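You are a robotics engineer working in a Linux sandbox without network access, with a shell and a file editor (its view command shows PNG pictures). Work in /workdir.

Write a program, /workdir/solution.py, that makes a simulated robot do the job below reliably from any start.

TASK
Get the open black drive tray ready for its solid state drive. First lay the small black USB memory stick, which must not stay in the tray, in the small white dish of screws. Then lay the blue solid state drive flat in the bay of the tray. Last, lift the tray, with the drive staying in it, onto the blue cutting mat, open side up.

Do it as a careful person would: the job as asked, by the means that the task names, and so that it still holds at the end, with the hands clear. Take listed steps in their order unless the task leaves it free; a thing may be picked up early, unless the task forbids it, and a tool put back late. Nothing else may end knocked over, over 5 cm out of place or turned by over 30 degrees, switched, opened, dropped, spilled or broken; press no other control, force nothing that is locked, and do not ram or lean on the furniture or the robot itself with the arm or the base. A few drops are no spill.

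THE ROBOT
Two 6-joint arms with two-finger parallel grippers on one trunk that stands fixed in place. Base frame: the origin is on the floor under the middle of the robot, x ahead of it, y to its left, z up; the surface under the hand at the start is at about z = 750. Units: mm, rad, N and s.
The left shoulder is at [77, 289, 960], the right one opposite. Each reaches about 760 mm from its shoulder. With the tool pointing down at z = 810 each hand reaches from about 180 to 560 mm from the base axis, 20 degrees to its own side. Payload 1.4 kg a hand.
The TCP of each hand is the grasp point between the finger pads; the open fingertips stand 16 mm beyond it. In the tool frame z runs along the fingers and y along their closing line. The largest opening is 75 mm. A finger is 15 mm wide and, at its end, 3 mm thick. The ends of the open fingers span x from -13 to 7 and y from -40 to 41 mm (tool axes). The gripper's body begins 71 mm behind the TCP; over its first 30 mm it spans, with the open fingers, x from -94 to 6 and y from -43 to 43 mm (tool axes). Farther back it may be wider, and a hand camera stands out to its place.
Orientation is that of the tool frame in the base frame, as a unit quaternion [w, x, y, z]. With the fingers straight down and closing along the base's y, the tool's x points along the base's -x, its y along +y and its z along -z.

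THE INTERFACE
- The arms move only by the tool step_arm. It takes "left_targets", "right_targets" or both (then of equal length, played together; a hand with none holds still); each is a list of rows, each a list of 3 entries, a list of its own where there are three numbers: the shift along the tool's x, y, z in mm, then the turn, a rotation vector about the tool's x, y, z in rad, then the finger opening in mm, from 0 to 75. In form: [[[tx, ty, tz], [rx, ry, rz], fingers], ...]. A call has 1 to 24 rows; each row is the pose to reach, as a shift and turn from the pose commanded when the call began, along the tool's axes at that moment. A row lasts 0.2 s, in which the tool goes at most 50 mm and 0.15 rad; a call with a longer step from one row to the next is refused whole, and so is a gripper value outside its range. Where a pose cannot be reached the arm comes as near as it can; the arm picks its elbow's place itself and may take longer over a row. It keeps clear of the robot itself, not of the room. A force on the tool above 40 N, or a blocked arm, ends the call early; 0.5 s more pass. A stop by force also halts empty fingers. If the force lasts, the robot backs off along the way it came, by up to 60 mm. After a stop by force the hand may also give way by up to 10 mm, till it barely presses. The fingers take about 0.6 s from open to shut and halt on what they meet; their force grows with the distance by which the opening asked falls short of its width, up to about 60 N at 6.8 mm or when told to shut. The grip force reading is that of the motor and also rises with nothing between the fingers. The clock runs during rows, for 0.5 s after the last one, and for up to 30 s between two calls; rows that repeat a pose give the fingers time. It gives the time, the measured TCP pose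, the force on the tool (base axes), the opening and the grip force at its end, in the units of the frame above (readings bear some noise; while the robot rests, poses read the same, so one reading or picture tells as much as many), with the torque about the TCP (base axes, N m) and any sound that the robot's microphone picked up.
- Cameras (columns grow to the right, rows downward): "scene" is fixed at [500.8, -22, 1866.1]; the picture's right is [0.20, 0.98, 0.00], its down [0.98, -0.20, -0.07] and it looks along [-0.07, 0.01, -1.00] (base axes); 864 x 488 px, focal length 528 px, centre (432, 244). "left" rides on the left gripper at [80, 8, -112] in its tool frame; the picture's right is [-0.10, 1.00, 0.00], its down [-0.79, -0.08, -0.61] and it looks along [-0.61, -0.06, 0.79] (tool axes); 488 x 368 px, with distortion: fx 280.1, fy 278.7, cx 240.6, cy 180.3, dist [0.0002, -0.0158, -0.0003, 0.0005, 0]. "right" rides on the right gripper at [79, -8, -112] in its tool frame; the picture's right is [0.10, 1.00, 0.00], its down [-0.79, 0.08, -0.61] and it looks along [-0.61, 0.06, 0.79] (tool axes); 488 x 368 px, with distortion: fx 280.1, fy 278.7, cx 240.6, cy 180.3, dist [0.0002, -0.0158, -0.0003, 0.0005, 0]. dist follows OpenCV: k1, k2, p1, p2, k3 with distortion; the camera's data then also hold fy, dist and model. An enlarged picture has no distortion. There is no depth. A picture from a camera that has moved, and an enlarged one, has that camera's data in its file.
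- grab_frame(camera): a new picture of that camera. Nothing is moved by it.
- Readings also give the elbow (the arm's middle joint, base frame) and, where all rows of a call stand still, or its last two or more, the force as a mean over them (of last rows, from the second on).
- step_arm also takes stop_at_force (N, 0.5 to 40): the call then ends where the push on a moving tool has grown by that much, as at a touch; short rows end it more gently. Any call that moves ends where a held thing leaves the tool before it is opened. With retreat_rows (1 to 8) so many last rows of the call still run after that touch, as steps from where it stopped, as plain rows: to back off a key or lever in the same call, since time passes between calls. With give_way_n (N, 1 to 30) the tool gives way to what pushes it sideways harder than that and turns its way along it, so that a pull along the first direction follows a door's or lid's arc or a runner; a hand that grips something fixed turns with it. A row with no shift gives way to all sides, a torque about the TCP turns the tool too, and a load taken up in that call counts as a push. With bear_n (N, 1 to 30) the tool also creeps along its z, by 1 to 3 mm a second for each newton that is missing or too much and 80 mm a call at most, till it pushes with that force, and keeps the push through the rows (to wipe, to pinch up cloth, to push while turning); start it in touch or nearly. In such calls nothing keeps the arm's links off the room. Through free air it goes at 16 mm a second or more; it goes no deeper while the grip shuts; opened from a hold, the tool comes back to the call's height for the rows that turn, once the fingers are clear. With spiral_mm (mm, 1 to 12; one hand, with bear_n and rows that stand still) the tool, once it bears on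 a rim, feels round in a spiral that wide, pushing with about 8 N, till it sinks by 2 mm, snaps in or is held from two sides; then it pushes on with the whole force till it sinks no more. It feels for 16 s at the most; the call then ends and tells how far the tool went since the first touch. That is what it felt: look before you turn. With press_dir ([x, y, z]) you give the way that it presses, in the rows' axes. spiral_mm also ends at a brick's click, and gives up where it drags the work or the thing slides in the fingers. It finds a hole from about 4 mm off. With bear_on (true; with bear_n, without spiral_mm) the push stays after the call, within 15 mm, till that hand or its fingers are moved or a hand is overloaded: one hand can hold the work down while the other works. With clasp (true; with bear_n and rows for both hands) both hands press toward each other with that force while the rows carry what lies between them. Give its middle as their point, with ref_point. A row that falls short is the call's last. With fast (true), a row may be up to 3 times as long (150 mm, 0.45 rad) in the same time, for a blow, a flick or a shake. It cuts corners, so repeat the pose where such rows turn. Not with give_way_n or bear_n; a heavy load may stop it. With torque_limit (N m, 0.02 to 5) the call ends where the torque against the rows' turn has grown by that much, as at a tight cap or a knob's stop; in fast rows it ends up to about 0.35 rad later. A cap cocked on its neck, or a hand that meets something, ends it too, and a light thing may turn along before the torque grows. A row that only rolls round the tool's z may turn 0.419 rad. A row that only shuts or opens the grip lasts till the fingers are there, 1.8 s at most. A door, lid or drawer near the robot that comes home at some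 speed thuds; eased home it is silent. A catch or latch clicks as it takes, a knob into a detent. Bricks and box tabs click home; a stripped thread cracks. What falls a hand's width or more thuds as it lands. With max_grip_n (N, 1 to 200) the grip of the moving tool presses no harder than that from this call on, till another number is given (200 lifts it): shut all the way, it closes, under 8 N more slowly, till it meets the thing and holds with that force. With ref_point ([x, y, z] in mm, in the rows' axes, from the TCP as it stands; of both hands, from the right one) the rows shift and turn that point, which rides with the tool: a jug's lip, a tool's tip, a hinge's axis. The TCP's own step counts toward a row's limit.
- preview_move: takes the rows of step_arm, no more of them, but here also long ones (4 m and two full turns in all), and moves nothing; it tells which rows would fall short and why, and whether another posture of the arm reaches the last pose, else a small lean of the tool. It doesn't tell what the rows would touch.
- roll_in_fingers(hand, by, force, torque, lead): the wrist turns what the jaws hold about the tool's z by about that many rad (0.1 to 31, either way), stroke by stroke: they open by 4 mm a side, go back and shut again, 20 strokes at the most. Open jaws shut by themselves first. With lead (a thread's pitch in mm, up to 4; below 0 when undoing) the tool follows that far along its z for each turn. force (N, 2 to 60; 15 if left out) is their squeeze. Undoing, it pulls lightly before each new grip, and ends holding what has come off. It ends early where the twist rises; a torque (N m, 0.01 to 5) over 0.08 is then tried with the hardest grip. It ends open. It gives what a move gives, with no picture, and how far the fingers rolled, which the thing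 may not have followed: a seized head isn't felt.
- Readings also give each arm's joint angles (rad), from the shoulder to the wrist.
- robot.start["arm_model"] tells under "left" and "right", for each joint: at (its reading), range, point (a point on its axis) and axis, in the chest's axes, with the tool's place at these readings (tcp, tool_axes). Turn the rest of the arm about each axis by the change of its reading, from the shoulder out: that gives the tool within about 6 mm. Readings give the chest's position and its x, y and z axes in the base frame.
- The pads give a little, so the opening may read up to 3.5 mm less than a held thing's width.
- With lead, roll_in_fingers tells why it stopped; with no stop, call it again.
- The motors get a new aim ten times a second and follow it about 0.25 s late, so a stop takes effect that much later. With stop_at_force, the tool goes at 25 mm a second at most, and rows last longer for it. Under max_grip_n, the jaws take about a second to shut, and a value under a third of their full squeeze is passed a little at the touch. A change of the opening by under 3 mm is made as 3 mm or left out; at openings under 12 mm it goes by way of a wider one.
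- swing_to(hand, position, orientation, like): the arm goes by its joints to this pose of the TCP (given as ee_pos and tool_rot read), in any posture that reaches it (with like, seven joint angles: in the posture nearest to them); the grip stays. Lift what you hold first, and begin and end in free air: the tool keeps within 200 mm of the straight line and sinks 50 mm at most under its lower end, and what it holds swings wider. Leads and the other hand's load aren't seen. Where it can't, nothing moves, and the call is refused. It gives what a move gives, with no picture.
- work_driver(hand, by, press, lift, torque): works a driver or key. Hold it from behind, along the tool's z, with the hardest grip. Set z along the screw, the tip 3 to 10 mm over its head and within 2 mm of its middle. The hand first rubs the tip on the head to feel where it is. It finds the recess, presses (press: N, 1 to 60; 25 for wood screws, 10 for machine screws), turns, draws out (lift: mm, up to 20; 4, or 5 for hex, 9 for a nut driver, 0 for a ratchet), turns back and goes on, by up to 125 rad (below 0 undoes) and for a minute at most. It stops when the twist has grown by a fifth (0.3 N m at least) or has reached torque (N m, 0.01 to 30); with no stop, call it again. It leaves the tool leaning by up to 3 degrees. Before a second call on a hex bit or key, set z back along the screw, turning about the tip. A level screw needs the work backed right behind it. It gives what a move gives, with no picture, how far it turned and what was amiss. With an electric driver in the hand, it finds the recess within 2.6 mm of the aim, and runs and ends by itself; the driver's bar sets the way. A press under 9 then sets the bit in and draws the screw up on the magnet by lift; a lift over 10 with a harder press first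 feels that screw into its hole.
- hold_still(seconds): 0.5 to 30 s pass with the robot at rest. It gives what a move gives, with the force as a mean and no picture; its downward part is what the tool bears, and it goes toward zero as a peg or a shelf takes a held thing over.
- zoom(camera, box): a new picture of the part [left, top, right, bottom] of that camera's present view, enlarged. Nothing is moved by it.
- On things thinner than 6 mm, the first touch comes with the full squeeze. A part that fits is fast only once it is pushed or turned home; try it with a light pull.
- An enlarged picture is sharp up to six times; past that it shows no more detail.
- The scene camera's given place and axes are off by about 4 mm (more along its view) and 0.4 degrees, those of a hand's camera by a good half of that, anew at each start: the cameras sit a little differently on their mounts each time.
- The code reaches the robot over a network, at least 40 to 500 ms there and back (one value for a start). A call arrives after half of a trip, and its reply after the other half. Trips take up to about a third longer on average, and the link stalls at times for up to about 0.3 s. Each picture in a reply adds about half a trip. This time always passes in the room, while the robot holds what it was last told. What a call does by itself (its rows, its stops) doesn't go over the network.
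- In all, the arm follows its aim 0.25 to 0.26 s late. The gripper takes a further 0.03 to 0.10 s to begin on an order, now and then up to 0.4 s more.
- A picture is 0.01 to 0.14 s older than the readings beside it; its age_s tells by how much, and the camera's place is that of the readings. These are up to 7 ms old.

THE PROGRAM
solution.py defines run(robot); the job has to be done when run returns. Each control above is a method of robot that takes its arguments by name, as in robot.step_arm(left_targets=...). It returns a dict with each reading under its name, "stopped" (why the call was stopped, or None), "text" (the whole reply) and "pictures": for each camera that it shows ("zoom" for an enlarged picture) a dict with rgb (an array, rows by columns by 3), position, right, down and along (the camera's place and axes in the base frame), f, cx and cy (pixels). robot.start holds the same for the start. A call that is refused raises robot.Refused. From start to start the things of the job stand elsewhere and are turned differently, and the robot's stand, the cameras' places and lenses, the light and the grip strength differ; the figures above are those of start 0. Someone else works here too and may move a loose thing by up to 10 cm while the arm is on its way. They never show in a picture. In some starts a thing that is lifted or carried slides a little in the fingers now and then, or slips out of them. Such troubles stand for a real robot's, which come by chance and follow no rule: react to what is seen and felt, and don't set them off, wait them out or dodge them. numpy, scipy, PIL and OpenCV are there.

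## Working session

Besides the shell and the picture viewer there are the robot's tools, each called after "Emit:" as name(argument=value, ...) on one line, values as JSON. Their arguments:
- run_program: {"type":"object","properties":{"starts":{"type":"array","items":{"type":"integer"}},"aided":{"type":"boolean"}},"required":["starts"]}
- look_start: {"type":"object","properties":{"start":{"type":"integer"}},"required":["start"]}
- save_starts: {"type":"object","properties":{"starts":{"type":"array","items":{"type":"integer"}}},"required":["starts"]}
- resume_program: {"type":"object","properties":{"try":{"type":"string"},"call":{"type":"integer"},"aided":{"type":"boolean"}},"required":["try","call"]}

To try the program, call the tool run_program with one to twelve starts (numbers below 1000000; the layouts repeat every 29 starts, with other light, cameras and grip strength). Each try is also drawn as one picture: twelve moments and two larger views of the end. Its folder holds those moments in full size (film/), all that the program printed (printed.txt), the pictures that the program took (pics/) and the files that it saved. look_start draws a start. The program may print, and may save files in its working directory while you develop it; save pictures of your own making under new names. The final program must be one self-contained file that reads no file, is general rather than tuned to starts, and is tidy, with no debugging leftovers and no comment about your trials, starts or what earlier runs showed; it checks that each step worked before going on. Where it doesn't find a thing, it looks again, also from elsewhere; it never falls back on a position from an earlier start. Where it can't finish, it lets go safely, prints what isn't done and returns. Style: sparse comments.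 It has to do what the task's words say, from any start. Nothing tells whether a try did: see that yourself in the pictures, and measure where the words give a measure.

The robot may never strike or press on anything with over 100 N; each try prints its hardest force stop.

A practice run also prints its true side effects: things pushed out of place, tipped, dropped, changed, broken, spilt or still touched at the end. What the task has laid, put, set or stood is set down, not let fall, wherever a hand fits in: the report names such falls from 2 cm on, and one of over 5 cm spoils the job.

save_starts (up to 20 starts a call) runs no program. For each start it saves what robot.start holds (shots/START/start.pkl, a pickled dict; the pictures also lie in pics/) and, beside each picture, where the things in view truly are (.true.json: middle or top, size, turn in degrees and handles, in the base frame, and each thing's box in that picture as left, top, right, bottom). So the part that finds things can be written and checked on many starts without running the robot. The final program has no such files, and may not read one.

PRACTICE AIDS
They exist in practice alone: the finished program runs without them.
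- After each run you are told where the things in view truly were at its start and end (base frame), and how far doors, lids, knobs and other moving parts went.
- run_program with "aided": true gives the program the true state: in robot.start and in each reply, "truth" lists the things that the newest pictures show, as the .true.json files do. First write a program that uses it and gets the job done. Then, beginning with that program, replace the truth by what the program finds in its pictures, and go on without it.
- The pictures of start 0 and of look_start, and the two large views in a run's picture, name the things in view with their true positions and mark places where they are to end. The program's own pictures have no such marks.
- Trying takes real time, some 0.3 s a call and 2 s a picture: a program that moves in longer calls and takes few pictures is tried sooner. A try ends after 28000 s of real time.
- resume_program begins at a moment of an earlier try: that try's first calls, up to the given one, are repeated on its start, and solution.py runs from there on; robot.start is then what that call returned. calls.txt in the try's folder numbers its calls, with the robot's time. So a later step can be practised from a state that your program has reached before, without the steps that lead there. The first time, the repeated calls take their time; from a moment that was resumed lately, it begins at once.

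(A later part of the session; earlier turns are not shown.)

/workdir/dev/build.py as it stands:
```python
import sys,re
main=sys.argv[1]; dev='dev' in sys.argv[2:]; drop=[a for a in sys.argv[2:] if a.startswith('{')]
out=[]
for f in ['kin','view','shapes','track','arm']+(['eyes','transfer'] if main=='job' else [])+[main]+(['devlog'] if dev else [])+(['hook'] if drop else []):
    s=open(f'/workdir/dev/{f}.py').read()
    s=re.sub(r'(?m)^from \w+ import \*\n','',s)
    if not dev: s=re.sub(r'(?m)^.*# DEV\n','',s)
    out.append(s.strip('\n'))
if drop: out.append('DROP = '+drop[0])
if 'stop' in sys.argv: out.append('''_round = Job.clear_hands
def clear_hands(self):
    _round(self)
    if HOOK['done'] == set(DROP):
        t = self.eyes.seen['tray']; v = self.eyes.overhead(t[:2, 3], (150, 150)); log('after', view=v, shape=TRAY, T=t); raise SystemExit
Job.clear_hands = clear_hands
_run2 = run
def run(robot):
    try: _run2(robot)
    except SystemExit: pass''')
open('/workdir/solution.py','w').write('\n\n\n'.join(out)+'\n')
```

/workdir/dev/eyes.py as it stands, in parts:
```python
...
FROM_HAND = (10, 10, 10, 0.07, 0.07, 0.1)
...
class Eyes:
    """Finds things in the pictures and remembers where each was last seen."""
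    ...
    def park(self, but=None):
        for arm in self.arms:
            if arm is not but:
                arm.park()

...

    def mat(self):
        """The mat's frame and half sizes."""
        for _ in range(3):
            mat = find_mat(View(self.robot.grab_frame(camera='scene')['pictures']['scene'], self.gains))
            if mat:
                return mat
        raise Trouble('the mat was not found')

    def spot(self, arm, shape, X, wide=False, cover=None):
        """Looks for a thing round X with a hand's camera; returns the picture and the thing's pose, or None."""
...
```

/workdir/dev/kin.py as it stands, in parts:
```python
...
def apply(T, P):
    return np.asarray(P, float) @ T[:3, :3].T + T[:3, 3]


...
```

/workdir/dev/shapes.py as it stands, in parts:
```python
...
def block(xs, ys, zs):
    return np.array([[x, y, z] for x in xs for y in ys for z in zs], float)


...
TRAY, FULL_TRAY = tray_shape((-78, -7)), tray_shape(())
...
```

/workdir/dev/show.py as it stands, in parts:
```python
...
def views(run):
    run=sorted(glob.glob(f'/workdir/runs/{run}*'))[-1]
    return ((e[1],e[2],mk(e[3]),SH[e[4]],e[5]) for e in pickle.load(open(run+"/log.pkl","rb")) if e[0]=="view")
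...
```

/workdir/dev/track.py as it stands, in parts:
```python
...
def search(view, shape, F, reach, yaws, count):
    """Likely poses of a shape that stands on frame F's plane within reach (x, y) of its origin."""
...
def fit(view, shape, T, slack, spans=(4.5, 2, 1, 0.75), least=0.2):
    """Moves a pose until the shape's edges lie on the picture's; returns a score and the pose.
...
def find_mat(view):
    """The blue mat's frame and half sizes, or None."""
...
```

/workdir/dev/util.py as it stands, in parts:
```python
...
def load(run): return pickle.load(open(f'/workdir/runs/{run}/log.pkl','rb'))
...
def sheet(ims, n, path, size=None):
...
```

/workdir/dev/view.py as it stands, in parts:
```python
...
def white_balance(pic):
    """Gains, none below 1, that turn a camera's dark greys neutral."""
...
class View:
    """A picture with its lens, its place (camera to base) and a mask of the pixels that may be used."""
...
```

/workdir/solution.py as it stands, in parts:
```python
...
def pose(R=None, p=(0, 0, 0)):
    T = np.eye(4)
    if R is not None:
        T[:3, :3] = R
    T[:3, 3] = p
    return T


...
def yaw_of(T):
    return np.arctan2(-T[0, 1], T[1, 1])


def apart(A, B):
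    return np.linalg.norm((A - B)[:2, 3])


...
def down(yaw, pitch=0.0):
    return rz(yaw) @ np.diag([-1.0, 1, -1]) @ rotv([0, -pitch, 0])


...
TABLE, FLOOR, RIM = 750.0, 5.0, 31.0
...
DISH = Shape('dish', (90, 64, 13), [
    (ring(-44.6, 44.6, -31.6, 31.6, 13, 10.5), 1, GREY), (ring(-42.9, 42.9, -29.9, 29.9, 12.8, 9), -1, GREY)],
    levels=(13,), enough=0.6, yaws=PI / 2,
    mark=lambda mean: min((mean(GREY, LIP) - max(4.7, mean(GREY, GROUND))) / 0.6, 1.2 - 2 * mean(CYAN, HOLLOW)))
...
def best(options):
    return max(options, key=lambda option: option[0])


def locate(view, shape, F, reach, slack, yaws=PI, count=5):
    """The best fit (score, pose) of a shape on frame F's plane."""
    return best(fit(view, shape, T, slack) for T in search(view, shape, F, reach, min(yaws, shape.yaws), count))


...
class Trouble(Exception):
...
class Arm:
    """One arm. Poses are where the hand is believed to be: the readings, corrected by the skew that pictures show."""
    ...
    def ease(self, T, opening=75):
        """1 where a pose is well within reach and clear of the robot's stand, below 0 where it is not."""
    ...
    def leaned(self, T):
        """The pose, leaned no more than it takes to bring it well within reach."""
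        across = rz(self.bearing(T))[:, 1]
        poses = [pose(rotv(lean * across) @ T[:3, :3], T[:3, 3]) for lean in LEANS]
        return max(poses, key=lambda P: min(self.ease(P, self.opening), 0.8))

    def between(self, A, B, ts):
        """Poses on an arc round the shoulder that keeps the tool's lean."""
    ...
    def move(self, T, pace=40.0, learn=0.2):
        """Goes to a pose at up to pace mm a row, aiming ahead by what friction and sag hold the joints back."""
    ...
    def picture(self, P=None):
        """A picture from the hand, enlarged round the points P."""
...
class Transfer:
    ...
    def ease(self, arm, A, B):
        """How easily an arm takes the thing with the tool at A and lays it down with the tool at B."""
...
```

```bash
sed -n 860,1271p /workdir/solution.py
```

```text
def grasps(points, pitches=PITCHES):
    """Grasps with their costs, in a thing's frame, at points given as (cost, (x, y, z))."""
    return [(cost + 0.5 * abs(pitch), grasp(point, down(yaw, pitch)))
            for (cost, point), yaw, pitch in product(points, (0, PI), np.radians(pitches))]


def backed(T, way):
    return T @ pose(None, (0, 0, -way))


def fouls(T, opening, rims, ground):
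    """Whether the open hand at T would meet the ground or one of the points rims."""
    x, y, z = apply(inv(T), rims).T
    up = 16 - z
    tips = FINGER + (0, opening / 2, 0)
    return (((up > 0) & (x < 9) & (x > -7 - 0.75 * up) & (np.abs(y) < opening / 2 + 5 + up / 4)).any()
            or apply(T, np.vstack([tips, tips * (1, -1, 1)]))[:, 2].min() < ground + 0.4
            or apply(T, Arm.BODY)[:, 2].min() < ground + RIM + 2)


class Transfer:
    """One hand takes the thing at X and lays it down in the receiver at F.

    G is the chosen grasp (the tool in the thing's frame), H the thing in the tool's frame, place the thing in F.
    Each kind names: its grasps and places with their costs; the vessels that it may lie in or against; the openings
    for taking and for letting go; the grip's force; the gaps that mean a hold; the heights at which the hand looks
    on its way down; the play across the thing; how high it is carried; how far the aim may lead when it is set down.
    """

    def __init__(self, eyes, X, F):
        self.eyes, self.F = eyes, F
        self.arm = self.G = self.H = self.place = self.origin = self.skew = None
        self.note(X)

    def run(self):
        self.approach()
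        self.take()
        self.carry()
        self.lay()

    def note(self, X):
        """Notes where the thing lies, and its pose (bed) in a vessel that it lies in or against."""
        self.X, self.vessel, self.bed = X, None, None
        for vessel in self.vessels:
            bed = inv(self.eyes.seen[vessel.name]) @ X
            if (np.abs(bed[:2, 3]) < vessel.half).all() or touches(bed, self.thing, vessel.rim, 15):
                self.vessel, self.bed = vessel, bed

    def sight(self):
        if self.vessel:
            self.note(self.eyes.sight_at(self.arm, self.thing, self.X, self.vessel, self.bed))
        else:
            self.note(self.eyes.sight(self.arm, self.thing, self.X))

    def goal(self, place):
        return self.F @ place

    def above(self, height):
        return self.X @ raised(self.G, height)

    def free(self, X, G, opening):
        """Whether the hand has room at the thing, if that lay at X."""
        return not fouls(X @ G, opening, self.eyes.rims(self.thing), apply(X, self.thing.corners)[:, 2].min())

    def fits(self, place, G):
        return not fouls(place @ G, self.release, self.receiver.rim, place[2, 3])

    def ease(self, arm, A, B):
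        """How easily an arm takes the thing with the tool at A and lays it down with the tool at B."""
        ease = 1.0
        for T in (B, A, raised(B, 25), raised(A, 25)):
            ease = min(ease, arm.ease(T, self.opening))
            if ease < 0:
                return ease
        way = arm.between(raised(A, self.height), raised(B, self.height), np.linspace(0, 1, 6))
        return min(ease, *(arm.ease(T, self.opening) for T in way))

    def plan(self, X, spare=0.0):
        """The best (arm, grasp, place) for the thing at X, or None; spare asks for more reach and room."""
        goals = [(cost, place, self.goal(place)) for cost, place in self.places]
        grips = [(cost, G) for cost, G in self.grasps if self.free(X, G, self.opening + 10 * spare)]
        options = []
        for (cost, G), arm in product(grips, self.eyes.arms):
            A = X @ G
            if arm.ease(A, self.opening) > 0.3:
                cost += np.arccos(min(-A[2, 2], 1)) + 0.1 * arm.twist(A) + 0.3 * arm.tries_at(A)
                cost += np.linalg.norm(A[:2, 3] - arm.chain.base) / 1000
                options += [(cost + more + 0.15 * abs(wrap(yaw_of(Y) - yaw_of(X))), arm, G, place, Y)
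                            for more, place, Y in goals]
        least, plan = np.inf, None
        for cost, arm, G, place, Y in sorted(options, key=lambda option: option[0]):
            if cost > least:
                break
            ease = self.ease(arm, X @ G, Y @ G) if self.fits(place, G) else 0
            if ease > 0.3 + spare and cost + 2 * (1 - ease) < least:
                least, plan = cost + 2 * (1 - ease), (arm, G, place)
        return plan

    def use(self, arm):
        self.arm = arm
        self.eyes.park(but=arm if arm.calibrated else None)
        if not arm.calibrated:
            arm.calibrate(self.eyes.mat()[0])
        arm.opening = self.opening

    def survey(self):
        """Looks at the receiver while no load hides it."""
        self.arm.move(self.arm.leaned(raised(self.goal(self.place) @ self.G, 90)))
        self.F = self.eyes.sight(self.arm, self.receiver, self.F, self.thing.around(self.X, 0))
        self.skew = self.arm.skew

    def in_place(self):
        """Looks at the thing; tells whether it lies about as expected."""
        was = self.X
        self.sight()
        return apart(self.X, was) < 30 and self.X[:3, 2] @ was[:3, 2] > 0.98

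    def look_down(self):
        self.arm.move(self.arm.leaned(raised(self.above(0), 100)))
        return self.in_place()

    def approach(self):
        for _ in range(8):
            plan = self.plan(self.X)
            if not plan:
                self.nudge()
                continue
            arm, self.G, self.place = plan
            arm.tried.append(self.X @ self.G)
            self.use(arm)
            self.survey()
            if (self.look_down() and self.free(self.X, self.G, self.opening)
                    and self.ease(arm, self.above(0), self.goal(self.place) @ self.G) > 0.2):
                return
        raise Trouble(f'there is no way to grasp the {self.thing.name}')

    def ways_out(self):
        """Short shifts after which the thing can be grasped; a leaning thing goes downhill."""
        X, normal = self.X, self.X[:3, 2]
        if normal[2] < 0.98:
            downhill = np.cross(normal, np.cross(normal, (0, 0, 1)))
            return [22 * downhill / np.linalg.norm(downhill)]
        rims = self.eyes.rims(self.thing)
        for way in (25, 45, 70):
            shifts = [way * rz(yaw_of(X) + turn * PI / 4)[:, 0] for turn in range(8)]
            shifts = [shift for shift in shifts
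                      if not any(touches(pose(None, shift * t) @ X, self.thing, rims, 2) for t in (0.35, 0.7, 1))
                      and self.plan(pose(None, shift * 0.8) @ X, 0.3)]
            if shifts:
                return shifts
        return []

    def contact(self, arms):
        """The best (arm, fingertips' pose, stroke) to slide the thing out: from behind it, or else from on top."""
        X, options = self.X, []
        for shift in self.ways_out():
            way = shift @ X[:3, :3] / np.linalg.norm(shift)
            stroke = shift + 13 * X[:3, :3] @ way
            points = [(0.8, (0, 0, self.thing.corners[-1, 2]))]
            if X[2, 2] > 0.98:
                points.append((0, (0, 0, 4) - way * (15 + min(self.thing.half / (np.abs(way[:2]) + 1e-6)))))
            for (cost, point), lean, turn in product(points, (0, -0.3, 0.2, 0.4, 0.55, 0.7), range(8)):
                G = grasp(point, rotv(lean * np.cross((0, 0, 1), way)) @ down(turn * PI / 4))
                if self.free(X, G, NEARLY_SHUT) and self.free(pose(None, stroke) @ X, G, NEARLY_SHUT):
                    A, B = X @ G, pose(None, stroke) @ X @ G
                    for arm in arms:
                        ease = min(arm.ease(T, NEARLY_SHUT) for T in (A, B, backed(A, 50), raised(B, 40)))
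                        awkward = abs(lean) / 2 + 0.2 * arm.twist(A) + np.abs(way[:2]).sum()
                        if ease > 0.3:
                            options.append((ease - cost - awkward, arm, G, stroke))
        if not options:
            raise Trouble(f'there is no room for the fingers at the {self.thing.name}')
        return best(options)[1:]

    def nudge(self):
        """Slides the thing with the fingertips to where the hand has room round it."""
        arm, G, _ = self.contact(self.eyes.arms)
        self.use(arm)
        self.G, arm.opening = grasp((0, 0, 0), down(yaw_of(G))), NEARLY_SHUT
        if not self.look_down() or self.plan(self.X, 0.3):
            return
        _, G, stroke = self.contact([arm])
        start = raised(self.X @ G, 4)
        arm.move(backed(start, 50), 25)
        arm.settle(backed(start, 12), 1.5)
        arm.lower(start, 1)
        arm.touch_down(4, 2.5, 27)
        on_top = (np.abs(apply(G, (0, 0, 16))[:2]) < self.thing.half).all()
        start = raised(arm.aim, -5 if on_top else 1.5)
        arm.send([start] + [pose(None, stroke * t) @ start for t in np.linspace(0, 1, 20)])
        arm.move(raised(arm.tool, 40), 12, learn=0)
        self.note(pose(None, stroke * (0.6, 0.6, 0)) @ self.X)
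        self.look_down()

    def hover(self):
        last = self.stops[-1]
        for tries, height in enumerate(self.stops + (last,) * 5):
            self.arm.settle(self.above(height), self.play if height == last else 4)
            if not self.in_place():
                raise Trouble(f'the {self.thing.name} has been moved')
            if height == last and self.arm.near(self.above(last), self.play + 0.12 * tries):
                return
        raise Trouble(f'the hand did not come to rest over the {self.thing.name}')

    def take(self):
        arm = self.arm
        for _ in range(3):
            self.hover()
            if arm.lower(self.above(0), 3.5):
                break
            arm.move(self.above(self.stops[0]), 12)
        else:
            raise Trouble(f'the fingers did not get round the {self.thing.name}')
        self.H, self.origin = inv(arm.tool) @ self.X, arm.tool
        self.H[1, 3] = inv(self.G)[1, 3]
        arm.grip(0, self.force)
        self.check_grip()

    def holds(self):
        return self.H is not None and self.gaps[0] < self.arm.gap < self.gaps[1]

    def check_grip(self):
        if not self.holds():
            raise Trouble(f'the {self.thing.name} is not in the fingers')

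    def watch_load(self):
        """Measures how the load sits in the fingers now."""
        self.check_grip()
        view = self.arm.look(apply(self.arm.tool @ self.H, self.thing.corners * 1.25))
        tool = self.arm.tool
        score, T = fit(view, self.thing, tool @ self.H, IN_HAND)
        if score < self.thing.enough:
            slips = [pose(rotv((0, turn, 0)), (x, 0, 0)) for turn, x in product((0, 0.25, -0.25), (0, 9, -9))]
            score, T = best(fit(view, self.thing, tool @ slip @ self.H, IN_HAND) for slip in slips)
        if score > self.thing.enough:
            self.H = inv(tool) @ T

    def over(self, T):
        """The tool's pose that holds the load level over T at the carrying height."""
        return flat(T, self.goal(np.eye(4))[2, 3] + self.height) @ inv(self.H)

    def carry(self):
        arm = self.arm
        arm.move(raised(arm.tool, (self.over(self.X) @ self.H - self.X)[2, 3]), 12, learn=0.6)
        self.watch_load()
        if not arm.near(self.over(self.X), 3) or self.X[2, 2] < 0.995:
            arm.move(self.over(self.X), 12, learn=0.5)
        arm.skew = self.skew
        arm.move(self.over(self.goal(self.place)), 22, learn=0.4)
        self.watch_load()

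    def aim(self, height):
        """Checks on the receiver past the load; returns the tool's pose with the load that high over its place."""
        arm, load = self.arm, apply(self.arm.tool @ self.H, self.thing.corners * 1.06)
        view = arm.look(apply(self.F, self.receiver.corners * 1.25), load)
        score, F = fit(view, self.receiver, self.F, SEEN_BEFORE, least=0.1)
        self.F = F if score > self.receiver.enough else self.eyes.sight(arm, self.receiver, self.F, load)
        return raised(self.goal(self.place), height) @ inv(self.H)

    def lay(self):
        arm = self.arm
        arm.settle(self.aim(self.height - self.place[2, 3]), 2)
        if not arm.lower(self.aim(16), 6):
            raise Trouble(f'the {self.thing.name} does not go down into the {self.receiver.name}')
        self.watch_load()
        T = self.aim(0)
        arm.settle(raised(T, 10), 1.5)
        arm.lower(raised(T, 4), 1)
        self.put_down(-arm.miss(T)[2], 12)

    def put_down(self, gap, depth):
        self.arm.touch_down(gap, self.press, depth)
        self.check_grip()
        self.let_go()

    def let_go(self):
        self.eyes.seen[self.thing.name] = flat(self.arm.tool @ self.H)
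        self.H = None
        self.arm.grip(max(self.release, min(self.arm.gap + 6, 75)))
        self.arm.move(raised(self.arm.tool, self.height - 5), 12)

    def undo(self):
        """Puts a load back where it was taken; if that has failed once, down where the hand is."""
        if self.holds():
            arm, origin, self.origin = self.arm, self.origin, None
            if origin is not None and np.linalg.norm(arm.miss(origin)) > 8:
                back = raised(origin, (self.over(self.X) @ self.H - self.X)[2, 3])
                arm.move(raised(arm.tool, arm.miss(back)[2]), 12)
                arm.move(back, 22)
                arm.lower(raised(origin, 8), 1)
            self.put_down(0, 60)
        elif self.H is not None:
            self.let_go()


class StickTransfer(Transfer):
    thing, receiver, vessels = STICK, DISH, (DISH, TRAY)
    grasps = grasps([(abs(x + 5) / 15 + cost, (x, 0, z))
                     for x, (cost, z) in product((-5, -18, 7), ((0, 2.5), (0.6, 4.5)))])
    places = [(3 * skew ** 2, pose(rz(yaw + skew), (0, 0, 8))) for yaw in (0, PI) for skew in np.arange(-3, 4) * 0.2]
    opening, release, force, gaps = 36.0, 28.0, 20, (6, 21)
    stops, play, height, press = (40, 12), 2.5, 43, 1.5


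class DriveTransfer(Transfer):
    thing, receiver, vessels = DRIVE, TRAY, (TRAY,)
    grasps = grasps([(abs(x) / 30 + cost, (x, 0, z))
                     for x, (cost, z) in product((0, 20, -20, 32, -32), ((0, 1), (0.4, 2.5), (1, 4)))])
    places = [(0, BAY @ pose(rz(yaw))) for yaw in (0, PI)]
    opening, release, force, gaps = 75.0, 75.0, 35, (65, 72.5)
    stops, play, height, press = (25, 9), 0.7, 45, 2.5


class TrayTransfer(Transfer):
    thing, vessels = FULL_TRAY, ()
    grasps = grasps([(0, (0, -52, 15)), (0, (0, 52, 15))], PITCHES + (37,))
    opening, release, force, gaps = 22.0, 18.0, 200, (0.6, 5)
    stops, play, height, press = (28,), 2.0, 30, 5

    def __init__(self, eyes, X):
        F, half = eyes.mat()
        super().__init__(eyes, X, F)
        self.first, self.places = X, []
        for yaw, margin in product(np.arange(24) * PI / 12, (45, 30, 20, 10, 0, -25)):
            room = half - margin - np.abs(rz(yaw)[:2, :2]) @ TRAY.half
            for spot in product((-1, -0.5, 0, 0.5, 1), repeat=2):
                place = pose(rz(yaw), (*(room * spot), 0))
                Y = F @ place
                if max(np.abs(spot)) == 1 and Y[0, 3] < F[0, 3]:
                    self.places.append(((45 - margin) / 25 + apart(Y, X) / 600, place))

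    def goal(self, place):
        """The goal as seen from above, moved by as much as the hand sees the tray elsewhere."""
        turn = np.clip(wrap(yaw_of(self.X) - yaw_of(self.first)), -0.12, 0.12)
        return pose(None, np.clip((self.X - self.first)[:3, 3], -20, 20)) @ self.F @ place @ pose(rz(turn))

    def fits(self, place, G):
        return True

    def nudge(self):
        raise Trouble('the tray is out of reach')

    def survey(self):
        pass

    def sight(self):
        super().sight()
        self.skew = self.arm.skew

    def lay(self):
        self.arm.lower(raised(self.goal(self.place), 10) @ inv(self.H), 1)
        self.put_down(4, 30)


class Job:
    def __init__(self, robot):
        self.eyes = Eyes(robot, [Arm(robot, 'left'), Arm(robot, 'right')])
        self.seen, self.transfer = self.eyes.seen, None

    def stick_is_in_dish(self):
        self.seen.setdefault('stick', self.seen['tray'])
        stick = self.eyes.find_loose(STICK, (DISH, TRAY))
        return (np.abs(footprint(stick, STICK, self.seen['dish'])) < DISH.half + 1).all()

    def drive_is_in_bay(self):
        drive = self.eyes.find_loose(DRIVE, (TRAY,))
        inside = (np.abs(footprint(drive, DRIVE, self.seen['tray'] @ BAY)) < (79, 53.5)).all()
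        return inside and drive[2, 2] > 0.992 and drive[2, 3] < TABLE + 18

    def tray_is_on_mat(self):
        F, half = self.eyes.mat()
        return (np.abs(footprint(self.seen['tray'], TRAY, F)) < half - 3).all()

    def move_stick(self):
        return StickTransfer(self.eyes, self.seen['stick'], self.seen['dish'])

    def move_drive(self):
        return DriveTransfer(self.eyes, self.seen['drive'], self.seen['tray'])

    def move_tray(self):
        return TrayTransfer(self.eyes, self.seen['tray'])

    def clear_hands(self):
        if self.transfer:
            self.transfer.undo()
        self.eyes.park()

    def work(self):
        """Checks the steps in their order and does the first that is not done, in rounds; returns what is left."""
        steps = [(self.stick_is_in_dish, self.move_stick, 'the USB stick is not in the dish'),
                 (self.drive_is_in_bay, self.move_drive, 'the drive is not in the bay'),
                 (self.tray_is_on_mat, self.move_tray, 'the tray is not on the mat')]
        left = steps
        for rounds in range(14, -1, -1):
            try:
                self.clear_hands()
                self.eyes.find_vessels()
                left = list(dropwhile(lambda step: step[0](), steps))
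                if not left or rounds == 0:
                    break
                self.transfer = left[0][1]()
                self.transfer.run()
            except Trouble as trouble:
                print(trouble)
        return [step[2] for step in left]


def run(robot):
    for text in Job(robot).work():
        print('Not done:', text)
```

```bash
cd /workdir; ls runs | tail -30; cat dev/devlog.py; cat dev/show.py; cat dev/sumup.py
```

```text
022_start147
022_start148
022_start149
022_start150
022_start151
022_start153
022_start154
022_start155
022_start156
022_start157
026_start1001
026_start1016
026_start1021
026_start1028
026_start1029
026_start1033
026_start1040
026_start1048
026_start1056
026_start1059
027_start1018
027_start1025
027_start1029
027_start1032
027_start1049
027_start1057
027_start160
027_start161
027_start162
027_start163
import pickle, time, traceback
np.set_printoptions(precision=2, suppress=True, linewidth=200)
LOG = []
class Spy:
    def __init__(self, robot):
        self.r = robot; self.start = robot.start; self.Refused = robot.Refused; self.n = 0; self.t = 0
    def __getattr__(self, name):
        def call(**kw):
            r = getattr(self.r, name)(**kw); self.n += 1; self.t = r.get('time', self.t)
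            LOG.append(('call', self.n, name, kw, {k: v for k, v in r.items() if k != 'pictures'}))
            extra = [k for k in r if not k.startswith(('left_', 'right_', 'chest')) and k not in ('stopped', 'text', 'time', 'pictures', 'truth') and 'joints allow' not in k and 'stops so far' not in k and name == 'step_arm']
            if extra or r['stopped']: log('REPLY', r['stopped'], {k: r[k] for k in extra})
            return r
        return call
SPY = []
def log(*a, view=None, shape=None, T=None):
    text = ' '.join(str(x) for x in a).replace('np.float64', '')
    where = ''
    if T is not None: where = ' @%s %.1f' % (T[:3, 3].round(1), np.degrees(yaw_of(T)))
    OUT.write('%d %.0fs %s%s\n' % (SPY[0].n, SPY[0].t, text, where)); OUT.flush()
    if view is not None:
        LOG.append(('view', SPY[0].n, text, dict(rgb=view.rgb, gains=view.gains, T=view.T.copy(), f=view.f, c=view.c, dist=view.dist, free=view.free.copy()), shape.name, T))
_run = run
def run(robot):
    global OUT
    OUT = open('dev.txt', 'w')
    for cam in ('scene', 'left', 'right'):
        if cam not in robot.start['pictures']: robot.start['pictures'][cam] = robot.grab_frame(camera=cam)['pictures'][cam]
    SPY.append(Spy(robot))
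    import builtins
    globals()['print'] = lambda *a: (builtins.print(*a), log('PRINT', *a))
    try:
        _run(SPY[0])
    finally:
        log('cpu', round(time.process_time()))
        pickle.dump(LOG, open('log.pkl', 'wb'))
import sys; sys.path.insert(0,'/workdir/dev')
from util import *
from arm import *
SH={s.name:s for s in (TRAY,DRIVE,DISH,STICK,fingers(75))}
def mk(d,gains=1):
    v=View(dict(rgb=d['rgb'],right=d['T'][:3,0],down=d['T'][:3,1],along=d['T'][:3,2],position=d['T'][:3,3],f=d['f'][0],fy=d['f'][1],cx=d['c'][0]+.5,cy=d['c'][1]+.5,dist=d['dist']),d.get('gains',gains)); v.free=d['free']; return v
def views(run):
    run=sorted(glob.glob(f'/workdir/runs/{run}*'))[-1]
    return ((e[1],e[2],mk(e[3]),SH[e[4]],e[5]) for e in pickle.load(open(run+"/log.pkl","rb")) if e[0]=="view")
if __name__=='__main__':
    import re
    ims=[]; a,b=(map(int,sys.argv[3].split('-')) if len(sys.argv)>3 else (0,9999))
    for run in sys.argv[1].split(','):
      for n,text,v,sh,T in views(run):
        if re.search(sys.argv[2],text) and a<=n<=b:
            im=draw(v,sh,T) if 'raw' not in sys.argv else (255*(v.rgb/255)**.8).astype(np.uint8)
            cs,_=cv2.findContours(v.free,cv2.RETR_LIST,cv2.CHAIN_APPROX_SIMPLE); cv2.drawContours(im,cs,-1,(0,160,0),1)
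            im=cv2.resize(im,None,fx=400/im.shape[1],fy=400/im.shape[1],interpolation=cv2.INTER_AREA)
            cv2.putText(im,f'{run[-7:]} {n} {text[:26]}',(3,14),0,0.45,(255,255,0),1,cv2.LINE_AA); ims.append(im)
    print(len(ims)); sheet(ims[:20],4,'/workdir/dev/a.png',(400,305))
import sys,glob,re,numpy as np
for r in sorted(glob.glob(f'/workdir/runs/{sys.argv[1]}*'),key=lambda r:(r.split('/')[-1][:3],int(r.split('start')[1]))):
    L=open(r+'/dev.txt').read().replace('  ',' ').splitlines()
    def low(pat):
        v=[float(m[1]) for l in L if (m:=re.search(pat+r' (\d\.\d+)',l))]
        return '%.2f'%min(v) if v else '-'
    print(r.split('/')[-1],L[-1],'| min sight dish',low('sight dish'),'tray',low('sight tray'),'drive',low('sight drive'),'again',low('again dish'),low('again tray'),'hand',low('in hand'),'cal',low(r'calibrate \w+'),'| lowers',sum('lower' in l for l in L),'hovers',sum(' miss ' in l for l in L),'plans',sum(' plan ' in l for l in L),'sweeps',sum('sweep' in l for l in L))
    for l in L:
        if 'PRINT' in l or 'drawn' in l: print('     ',l[:140])
```

```bash
cd /workdir; grep -n -A22 "plan .*tray\|plan tray" runs/027_start1018/dev.txt | head -70; grep -n "def spot" -A16 dev/eyes.py
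```

```text
108:96 130s plan tray left 1.62 pitch 30 on [  2.  -52.   17.9] at [382.  38. 782.] -98 to [601.  72. 753.] -90 ease 1.0
109-99 144s drift left [ 0.19 -0.    0.05] [-0.5  0.8  0.2]
110-99 144s sight tray 0.7 shift [0.1 5.4 2.6] tilt [-1.2  0.7] @[432.6  30.4 752.6] -101.1
111-101 146s drift left [-0.02 -0.13 -0.04] [ 0.2  0.2 -0.7]
112-101 146s sight tray 0.71 shift [ 7.3 31.9 -1.4] tilt [-0.2  0.3] @[437.2  63.9 750. ] -100.5
113-101 146s PRINT the tray has been moved
114-105 158s area dish [ 281. -243.] 0.93 @[ 280.7 -242.8  773.5] -20.3
115-106 158s area tray [437.  64.] 0.8 @[432.4  24.9 751.6] -98.2
116-106 158s beside stick dish 0.9 [-1.9  0.9  5. ] @[ 279.2 -241.3  778.4] -55.3
117-107 158s resting stick 0.88 [-1.9  0.9  5. ] tilt [0. 0.] @[ 279.3 -241.3  778.5] -55.4
118-107 158s beside stick tray 0.47 [-32.9  43.9   5. ] @[480.6  51.2 756.6] 80.2
119-108 158s resting stick 0.35 [-47.6  41.4  35.5] tilt [ -6. -34.] @[480.2  66.1 787.1] 82.4
120-108 158s beside drive tray 0.98 [-15.   -0.3   5.1] @[434.3  39.8 756.7] -98.1
121:110 158s plan tray right 1.68 pitch 30 on [ -2.  -52.   17.9] at [380.  26. 782.] 82 to [ 602. -101.  753.] -90 ease 1.0
122-113 171s drift right [ 0.42  0.01 -0.5 ] [ 0.4  1.  -0.3]
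123-113 171s sight tray 0.88 shift [-3.9 14.5  0.1] tilt [-0.2 -1.1] @[428.5  39.4 750.1] -99.1
124-115 173s drift right [ 0.32 -0.15 -0.17] [-1.  -1.2  1.2]
125-115 173s sight tray 0.86 shift [-0.6  1.3 -0. ] tilt [ 0.3 -0. ] @[427.5  38.1 749.7] -99.1
126-115 173s miss 28 [-2.  -2.1  0.1] z 750.0
127-117 174s drift right [ 0.25 -0.05 -0.11] [ 1.  -1.3 -0.5]
128-117 174s sight tray 0.85 shift [0.3 0.4 0.2] tilt [-0. -0.] @[428.1  38.4 750.2] -99.1
129-117 174s miss 28 [-1.4 -0.5  0.2] z 750.1
130-118 177s lower [0.4 0.5 0.9]
131-119 178s gap 1.0
132-120 180s gap 1.0
133-121 180s drift right [-0.2  -0.19  0.  ] [-1.2 -0.9 -0.2]
134-121 180s in hand 0.83 [ 0.5 -0.2  1.7] [-0.2 -0.3 -0. ] @[421.5  31.7 772.9] -99.0
135-123 186s gap 1.0
136-124 186s drift right [-0.01  0.09 -0.23] [ 0.2 -0.8  1.2]
137-124 186s in hand 0.81 [ 0.1 -0.   0.2] [-0.  0.  0.] @[595.7 -89.3 781.1] -91.1
138-125 188s lower [-0.3 -1.8 -0.9]
139-126 189s touch 9 1.9 [545.5 -91.7 785.8]
140-127 190s touch 3 2.4 [545.6 -91.9 783.3]
141-128 191s touch 3 5.3 [545.4 -91.5 783.2]
142-129 192s gap 1.0
143-135 207s area dish [ 281. -243.] 0.92 @[ 280.7 -242.9  773.3] -20.3
151:    def spot(self, arm, shape, X, wide=False, cover=None):
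152-        """Looks for a thing round X with a hand's camera; returns the picture and the thing's pose, or None."""
153-        view = arm.look(None if wide else shape.around(X, 28), cover)
154-        slack = UPRIGHT if shape is STICK else FROM_HAND
155-        reach, yaws = ((130, 130), 1.0) if wide else ((36, 36), 0.2)
156-        score, T = best([locate(view, shape, X, reach, slack, yaws, 4), fit(view, shape, X, slack)])
157-        log('sight', shape.name, round(score, 2), 'shift', (T - X)[:3, 3].round(1), 'tilt', np.degrees(T[:2, 2]).round(1), view=view, shape=shape, T=T)  # DEV
158-        if score < shape.enough or T[2, 2] < 0.975:
159-            return None
160-        if shape is not STICK:
161-            T = arm.level(T)
162-            view.T = arm.tool @ arm.mount
163-        self.seen[shape.name] = T
164-        return view, T
165-
166-    def sight(self, arm, shape, X, cover=None):
167-        found = self.spot(arm, shape, X, False, cover) or self.spot(arm, shape, X, True, cover)
```

```bash
cd /workdir/dev; cat > t35.py <<'E'
from show import *
from eyes import *
import re
for n,text,v,sh,T in views('027_start1018'):
    if n in (99,101) and text.startswith('sight'):
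        if n==99: X=T; continue
        print(n,text)
        s,A=fit(v,FULL_TRAY,X,FROM_HAND); print('direct',round(s,2),(A-X)[:3,3].round(1))
        for C in search(v,FULL_TRAY,X,(36,36),0.2,4):
            s,A=fit(v,FULL_TRAY,C,FROM_HAND); print('cand',round(s,2),(A-X)[:3,3].round(1))
E
python3 t35.py
```

```text
101 sight tray 0.71 shift [ 7.3 31.9 -1.4] tilt [-0.2  0.3]
direct 0.7 [-1.9 -0.8 -2.4]
cand 0.7 [-1.9 -0.6 -2.4]
cand 0.71 [ 4.7 33.6 -2.6]
cand 0.69 [-2.9  1.5 -1.3]
cand 0.56 [ -6.  -18.6  -1. ]
```

```bash
cd /workdir/dev; cat > t36.py <<'E'
from show import *
from eyes import *
import glob
for d in sorted(glob.glob('/workdir/shots/10[0-2]*')):
    s=pickle.load(open(d+'/start.pkl','rb'))
    row=[]
    ref=None
    for cam in ('scene','left','right'):
        p=s['pictures'][cam]
        m=find_mat(View(p,white_balance(p)))
        if m is None: row.append('None'); continue
        F,h=m
        C=apply(F,block((-1,1),(-1,1),(0,))*(*h,0))
        row.append('%s x %4.0f %4.0f y %4.0f %4.0f'%(cam[0],C[:,0].min(),C[:,0].max(),C[:,1].min(),C[:,1].max()))
    print(d[-4:],' | '.join(row))
E
python3 t36.py
```

```text
1000 s x  493  795 y -226  222 | None | None
1001 s x  558  862 y -330  123 | None | None
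1002 s x  448  748 y -317  131 | l x  435  740 y -138  147 | r x  433  740 y -231   34
1003 s x  493  798 y -238  216 | l x  481  799 y  -49  207 | None
1004 s x  498  799 y -267  182 | None | None
1005 s x  505  808 y -232  219 | None | None
1006 s x  494  799 y -262  190 | None | r x  493  835 y -272   60
1007 s x  487  789 y -216  235 | l x  498  815 y    8  221 | None
1008 s x  491  794 y -276  176 | l x  483  777 y -118  175 | r x  490  768 y -287  -23
1009 s x  501  804 y -325  126 | l x  483  784 y -170  146 | r x  509  962 y -321   72
1010 s x  556  859 y -220  232 | l x  543  858 y  -95  215 | r x  553  770 y -201   84
1011 s x  505  811 y -283  168 | l x  503  751 y  -84  176 | r x  492  797 y -272  -27
1012 s x  489  794 y -318  133 | None | None
1013 s x  493  794 y -283  164 | None | None
1014 s x  494  799 y -275  178 | l x  477  753 y  -80  186 | r x  520  865 y -279   64
1015 s x  495  798 y -277  175 | None | r x  505  868 y -268  122
1016 s x  493  795 y -217  232 | None | None
1017 s x  544  846 y -313  136 | None | None
1018 s x  501  808 y -242  212 | None | None
1019 s x  507  810 y -326  126 | l x  480  764 y -127  133 | r x  473  747 y -314  -13
1020 s x  497  804 y -267  188 | None | r x  498  883 y -250   59
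1021 s x  500  799 y -268  177 | None | r x  480  765 y -279   -2
1022 s x  506  808 y -273  175 | l x  526  942 y  -62  162 | r x  477  773 y -267   -2
1023 s x  551  853 y -271  180 | l x  567  920 y -116  188 | r x  545  848 y -254  109
1024 s x  504  808 y -271  179 | None | None
1025 s x  449  756 y -275  181 | l x  437  741 y  -88  184 | r x  442  737 y -268  193
1026 s x  548  849 y -230  218 | l x  522  793 y   30  243 | None
1027 s x  497  799 y -220  232 | None | r x  477  754 y -180  123
1028 s x  544  847 y -223  228 | None | None
1029 s x  501  807 y -230  223 | None | None
```

```bash
cd /workdir/dev; cat > t37.py <<'E'
from show import *
from eyes import *
ims=[]
for d in (1000,1001,1004,1005,1012,1016,1018,1029,1002,1009,1022,1026):
    s=pickle.load(open(f'/workdir/shots/{d}/start.pkl','rb'))
    p=s['pictures']['left']; v=View(p,white_balance(p))
    im=cv2.resize(v.colour,(400,300)); cv2.putText(im,str(d),(3,14),0,0.5,(255,255,0),1); ims.append(im)
sheet(ims,4,'/workdir/dev/a.png',(400,305))
E
python3 t37.py
```

```text
(no output)
```

View /workdir/dev/a.png

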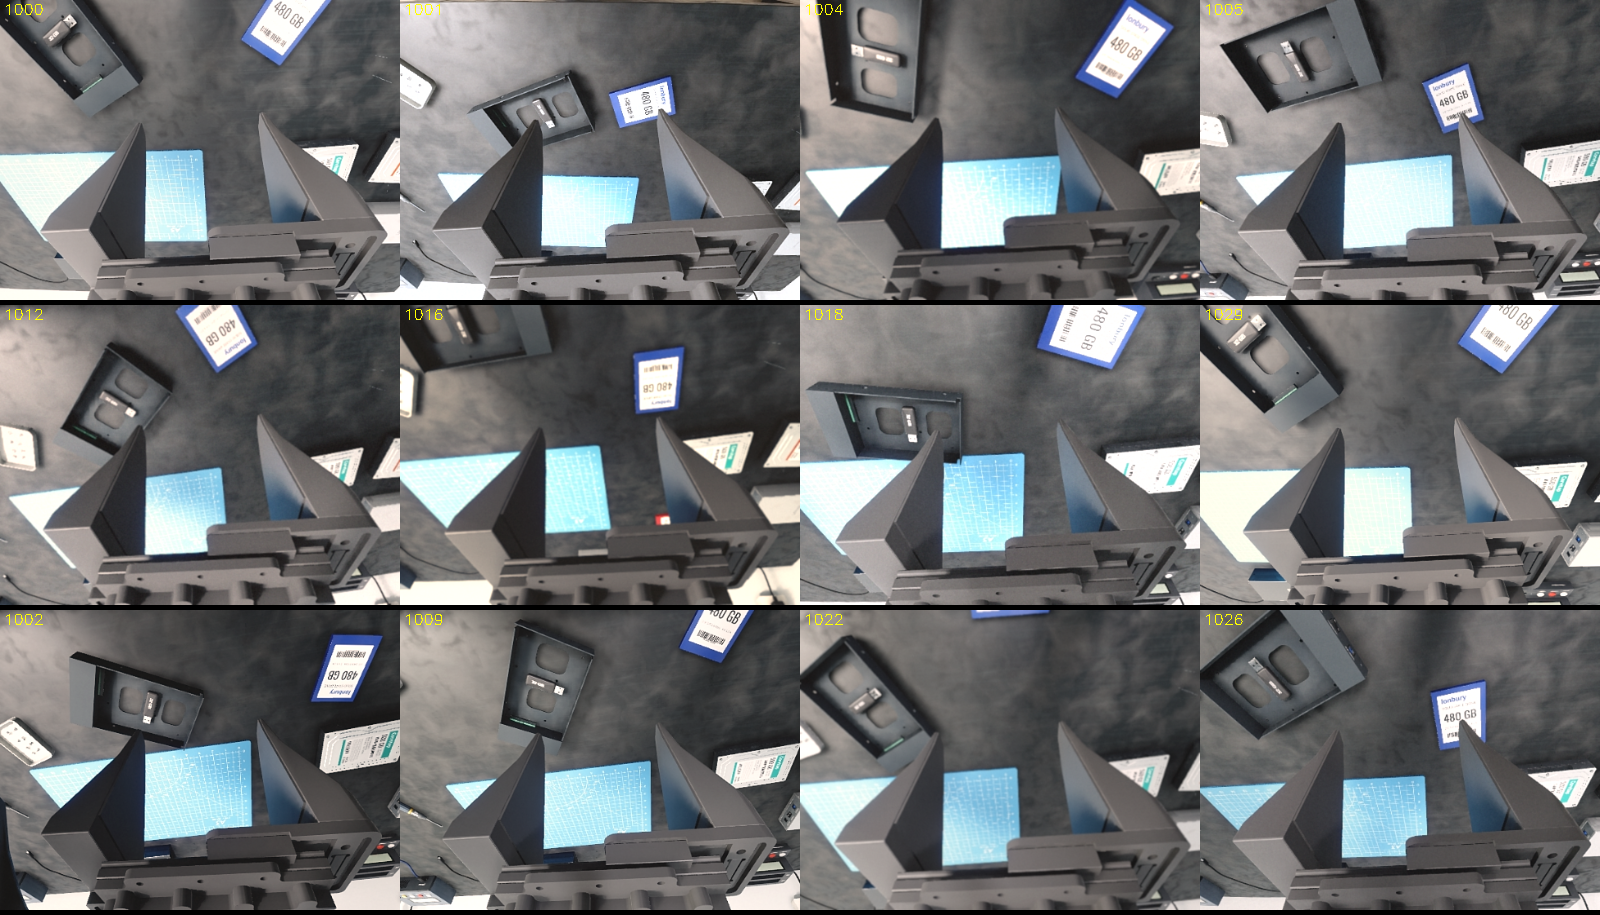

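```bash
cd /workdir/dev; python3 - <<'E'
s=open('eyes.py').read()
a=s.index('    def mat(self):'); b=s.index('    def spot(')
print(s[a:b])
new='''    def wide_views(self):
        """Pictures of the table, from above and then from each hand."""
        for _ in range(2):
            yield View(self.robot.grab_frame(camera='scene')['pictures']['scene'], self.gains)
        for arm in self.arms:
            arm.move(arm.leaned(pose(down(0, 0.4), (390, 0, TABLE + 270))))
            view = arm.picture()
            arm.park()
            yield view

    def mat(self):
        """The mat's frame and half sizes."""
        for view in self.wide_views():
            mat = find_mat(view)
            log('mat', mat and (mat[0][:2, 3].round(), mat[1].round(), round(np.degrees(yaw_of(mat[0])))))  # DEV
            if mat:
                return mat
        raise Trouble('the mat was not found')

'''
s=s[:a]+new+s[b:]
old="        score, T = best([locate(view, shape, X, reach, slack, yaws, 4), fit(view, shape, X, slack)])\n"
assert old in s
s=s.replace(old,"""        fits = locate(view, shape, X, reach, slack, yaws, 4), fit(view, shape, X, slack)
        score, T = max(fits, key=lambda option: option[0] + 0.04 * (apart(option[1], X) < 15))
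""")
open('eyes.py','w').write(s)
E
python3 build.py job dev
cat >> /workdir/solution.py <<'E'


_wide = Eyes.wide_views
def wide_views(self):
    for k, view in enumerate(_wide(self)):
        m = find_mat(view)
        log('wide', k, m and (m[0][:2, 3].round(), m[1].round(), round(np.degrees(yaw_of(m[0])))), view=view, shape=DISH, T=np.eye(4))
        if k > 1: yield view
Eyes.wide_views = wide_views
E
cat > t38.py <<'E'
from show import *
from eyes import *
s=pickle.load(open('/workdir/shots/1000/start.pkl','rb'))
class R: start=s
for side in ('left','right'):
    a=Arm(R,side); T=pose(down(0,0.4),(390,0,TABLE+270)); print(a.ease(T), a.ease(a.leaned(T)), [round(a.ease(P),2) for P in a.between(a.home,T,np.linspace(0,1,6))])
E
python3 t38.py
```

```text
    def mat(self):
        """The mat's frame and half sizes."""
        for _ in range(3):
            mat = find_mat(View(self.robot.grab_frame(camera='scene')['pictures']['scene'], self.gains))
            if mat:
                return mat
        raise Trouble('the mat was not found')


0.6488205894206862 1.0 [np.float64(0.84), np.float64(0.94), 1.0, 1.0, np.float64(0.93), np.float64(0.65)]
0.6504674881261829 1.0 [np.float64(0.84), np.float64(0.94), 1.0, 1.0, np.float64(0.94), np.float64(0.65)]
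```

Emit:
run_program(starts=[1006,1018], aided=true)

```text
start 1006: the program ran to its end; ended at 265 s after 150 calls; force stops 0; side effects: none; picture: runs/028_start1006/film.png
truly, at the start (base frame, mm): usb stick middle [288.0, -47.0, 759.0], turned -147.0 degrees; white screw dish top [423.0, -254.0, 751.0], turned 101.0 degrees; solid state drive middle [417.0, 194.0, 753.0], turned 56.0 degrees; black enclosure tray bay top [286.0, -44.0, 755.0], turned 123.0 degrees; enclosure tray middle [277.0, -30.0, 766.0], turned 123.0 degrees; blue cutting mat top [650.0, -50.0, 753.0], turned -90.0 degrees; drive screw middle [411.0, -232.0, 755.0], turned -171.0 degrees; drive screw middle [424.0, -227.0, 754.0], turned -123.0 degrees; drive screw middle [412.0, -248.0, 754.0], turned -46.0 degrees; screw dish middle [423.0, -254.0, 756.0], turned 101.0 degrees; drive screw middle [419.0, -261.0, 754.0], turned -57.0 degrees; drive screw middle [432.0, -259.0, 755.0], turned 139.0 degrees; drive screw middle [419.0, -282.0, 755.0], turned 128.0 degrees; drive screw middle [436.0, -279.0, 754.0], turned -150.0 degrees; cutting mat middle [649.0, -49.0, 751.0], turned -90.0 degrees; screwdriver middle [574.0, -398.0, 757.0], turned -153.0 degrees
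truly, at the end (base frame, mm): usb stick middle [421.0, -263.0, 759.0], turned -83.0 degrees; white screw dish top [423.0, -254.0, 751.0], turned 101.0 degrees; solid state drive middle [604.0, -178.0, 761.0], turned 90.0 degrees; black enclosure tray bay top [604.0, -178.0, 758.0], turned 90.0 degrees; enclosure tray middle [604.0, -162.0, 769.0], turned 90.0 degrees; blue cutting mat top [650.0, -50.0, 753.0], turned -90.0 degrees; hard drive middle [525.0, 570.0, 763.0], turned -95.0 degrees; drive screw middle [407.0, -250.0, 754.0], turned 60.0 degrees; screw dish middle [423.0, -254.0, 756.0], turned 101.0 degrees; hard drive middle [535.0, 375.0, 763.0], turned -86.0 degrees; drive screw middle [432.0, -259.0, 755.0], turned 139.0 degrees; drive screw middle [448.0, -273.0, 754.0], turned -147.0 degrees; square usb plug middle [546.0, -531.0, 756.0], turned 160.0 degrees; drive screw middle [411.0, -232.0, 755.0], turned -171.0 degrees; screwdriver middle [574.0, -398.0, 757.0], turned -153.0 degrees; drive screw middle [424.0, -227.0, 754.0], turned -123.0 degrees
truly, parts that move: black enclosure power switch turns from -12 (shut) to 12 (open) degrees: -12 at the start, -12 to -12 on the way, -12 at the end

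start 1018: the program ran to its end; ended at 264 s after 158 calls; force stops 0; side effects: none; picture: runs/028_start1018/film.png
truly, at the start (base frame, mm): usb stick middle [431.0, 59.0, 759.0], turned -8.0 degrees; white screw dish top [275.0, -235.0, 751.0], turned -20.0 degrees; solid state drive middle [317.0, 294.0, 753.0], turned -108.0 degrees; black enclosure tray bay top [430.0, 55.0, 755.0], turned -98.0 degrees; enclosure tray middle [428.0, 39.0, 766.0], turned -98.0 degrees; blue cutting mat top [650.0, 0.0, 753.0], turned -90.0 degrees; drive screw middle [253.0, -218.0, 755.0], turned 7.0 degrees; drive screw middle [286.0, -229.0, 754.0], turned -167.0 degrees; drive screw middle [271.0, -228.0, 754.0], turned -178.0 degrees; drive screw middle [300.0, -236.0, 755.0], turned 68.0 degrees; screw dish middle [275.0, -235.0, 756.0], turned -20.0 degrees; drive screw middle [266.0, -241.0, 755.0], turned 18.0 degrees; drive screw middle [285.0, -245.0, 754.0], turned -125.0 degrees; drive screw middle [247.0, -234.0, 754.0], turned 89.0 degrees; drive screw middle [297.0, -250.0, 754.0], turned 116.0 degrees; black enclosure power switch middle [422.0, -56.0, 767.0], turned to -12.0 degrees (shut -12.0, open 12.0)
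truly, at the end (base frame, mm): usb stick middle [275.0, -232.0, 761.0], turned -54.0 degrees; white screw dish top [275.0, -235.0, 751.0], turned -20.0 degrees; solid state drive middle [590.0, -59.0, 761.0], turned -94.0 degrees; black enclosure tray bay top [590.0, -58.0, 758.0], turned -94.0 degrees; enclosure tray middle [589.0, -74.0, 769.0], turned -94.0 degrees; blue cutting mat top [650.0, 0.0, 753.0], turned -90.0 degrees; screw dish middle [275.0, -235.0, 756.0], turned -20.0 degrees; hard drive middle [535.0, 425.0, 763.0], turned -86.0 degrees; hard drive middle [525.0, 620.0, 763.0], turned -95.0 degrees; square usb plug middle [546.0, -481.0, 756.0], turned 160.0 degrees; screwdriver middle [574.0, -348.0, 757.0], turned -153.0 degrees
truly, parts that move: black enclosure power switch turns from -12 (shut) to 12 (open) degrees: -12 at the start, -12 to -12 on the way, -12 at the end
```

```bash
cd /workdir/dev; grep -h "wide\|PRINT" ../runs/028*/dev.txt | cut -c1-110; python3 show.py 028_start1006,028_start1018 'wide 2' 0-9999 raw
```

```text
10 9s wide 0 (array([647., -35.]), array([150., 225.]), 0) @[0. 0. 0.] -0.0
11 9s wide 1 (array([647., -35.]), array([150., 225.]), 0) @[0. 0. 0.] -0.0
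16 32s wide 2 (array([697., -94.]), array([176., 255.]), 3) @[0. 0. 0.] -0.0
60 90s wide 0 (array([647., -35.]), array([150., 225.]), 0) @[0. 0. 0.] -0.0
61 90s wide 1 (array([647., -35.]), array([150., 225.]), 0) @[0. 0. 0.] -0.0
66 112s wide 2 (array([699., -94.]), array([178., 255.]), 3) @[0. 0. 0.] -0.0
106 170s wide 0 (array([647., -35.]), array([150., 225.]), 0) @[0. 0. 0.] -0.0
107 170s wide 1 (array([647., -35.]), array([150., 225.]), 0) @[0. 0. 0.] -0.0
112 189s wide 2 (array([661., -62.]), array([156., 232.]), 1) @[0. 0. 0.] -0.0
113 189s wide 0 (array([647., -35.]), array([150., 225.]), 0) @[0. 0. 0.] -0.0
114 189s wide 1 (array([647., -35.]), array([150., 225.]), 0) @[0. 0. 0.] -0.0
119 205s wide 2 (array([662., -62.]), array([157., 233.]), 1) @[0. 0. 0.] -0.0
144 244s wide 0 (array([647., -35.]), array([150., 225.]), 0) @[0. 0. 0.] -0.0
145 244s wide 1 (array([647., -35.]), array([150., 225.]), 0) @[0. 0. 0.] -0.0
150 265s wide 2 (array([662., -60.]), array([157., 231.]), 1) @[0. 0. 0.] -0.0
10 8s wide 0 (array([655., -15.]), array([152., 226.]), 0) @[0. 0. 0.] -0.0
11 8s wide 1 (array([655., -15.]), array([152., 226.]), 0) @[0. 0. 0.] -0.0
16 30s wide 2 (array([656., -11.]), array([229., 153.]), 87) @[0. 0. 0.] -0.0
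66 91s wide 0 (array([655., -15.]), array([152., 226.]), 0) @[0. 0. 0.] -0.0
67 91s wide 1 (array([655., -15.]), array([152., 226.]), 0) @[0. 0. 0.] -0.0
72 112s wide 2 (array([657., -11.]), array([229., 154.]), 87) @[0. 0. 0.] -0.0
111 166s wide 0 (array([655., -15.]), array([152., 226.]), 0) @[0. 0. 0.] -0.0
112 166s wide 1 (array([655., -15.]), array([152., 226.]), 0) @[0. 0. 0.] -0.0
117 186s wide 2 (array([657.,  -3.]), array([230., 154.]), 86) @[0. 0. 0.] -0.0
118 186s wide 0 (array([655., -15.]), array([152., 226.]), 0) @[0. 0. 0.] -0.0
119 186s wide 1 (array([655., -15.]), array([151., 226.]), 0) @[0. 0. 0.] -0.0
124 201s wide 2 (array([657.,  -3.]), array([230., 154.]), 86) @[0. 0. 0.] -0.0
152 244s wide 0 (array([655., -15.]), array([152., 226.]), 0) @[0. 0. 0.] -0.0
153 244s wide 1 (array([655., -15.]), array([152., 226.]), 0) @[0. 0. 0.] -0.0
158 264s wide 2 (array([656.,  -3.]), array([230., 154.]), 86) @[0. 0. 0.] -0.0
10
```

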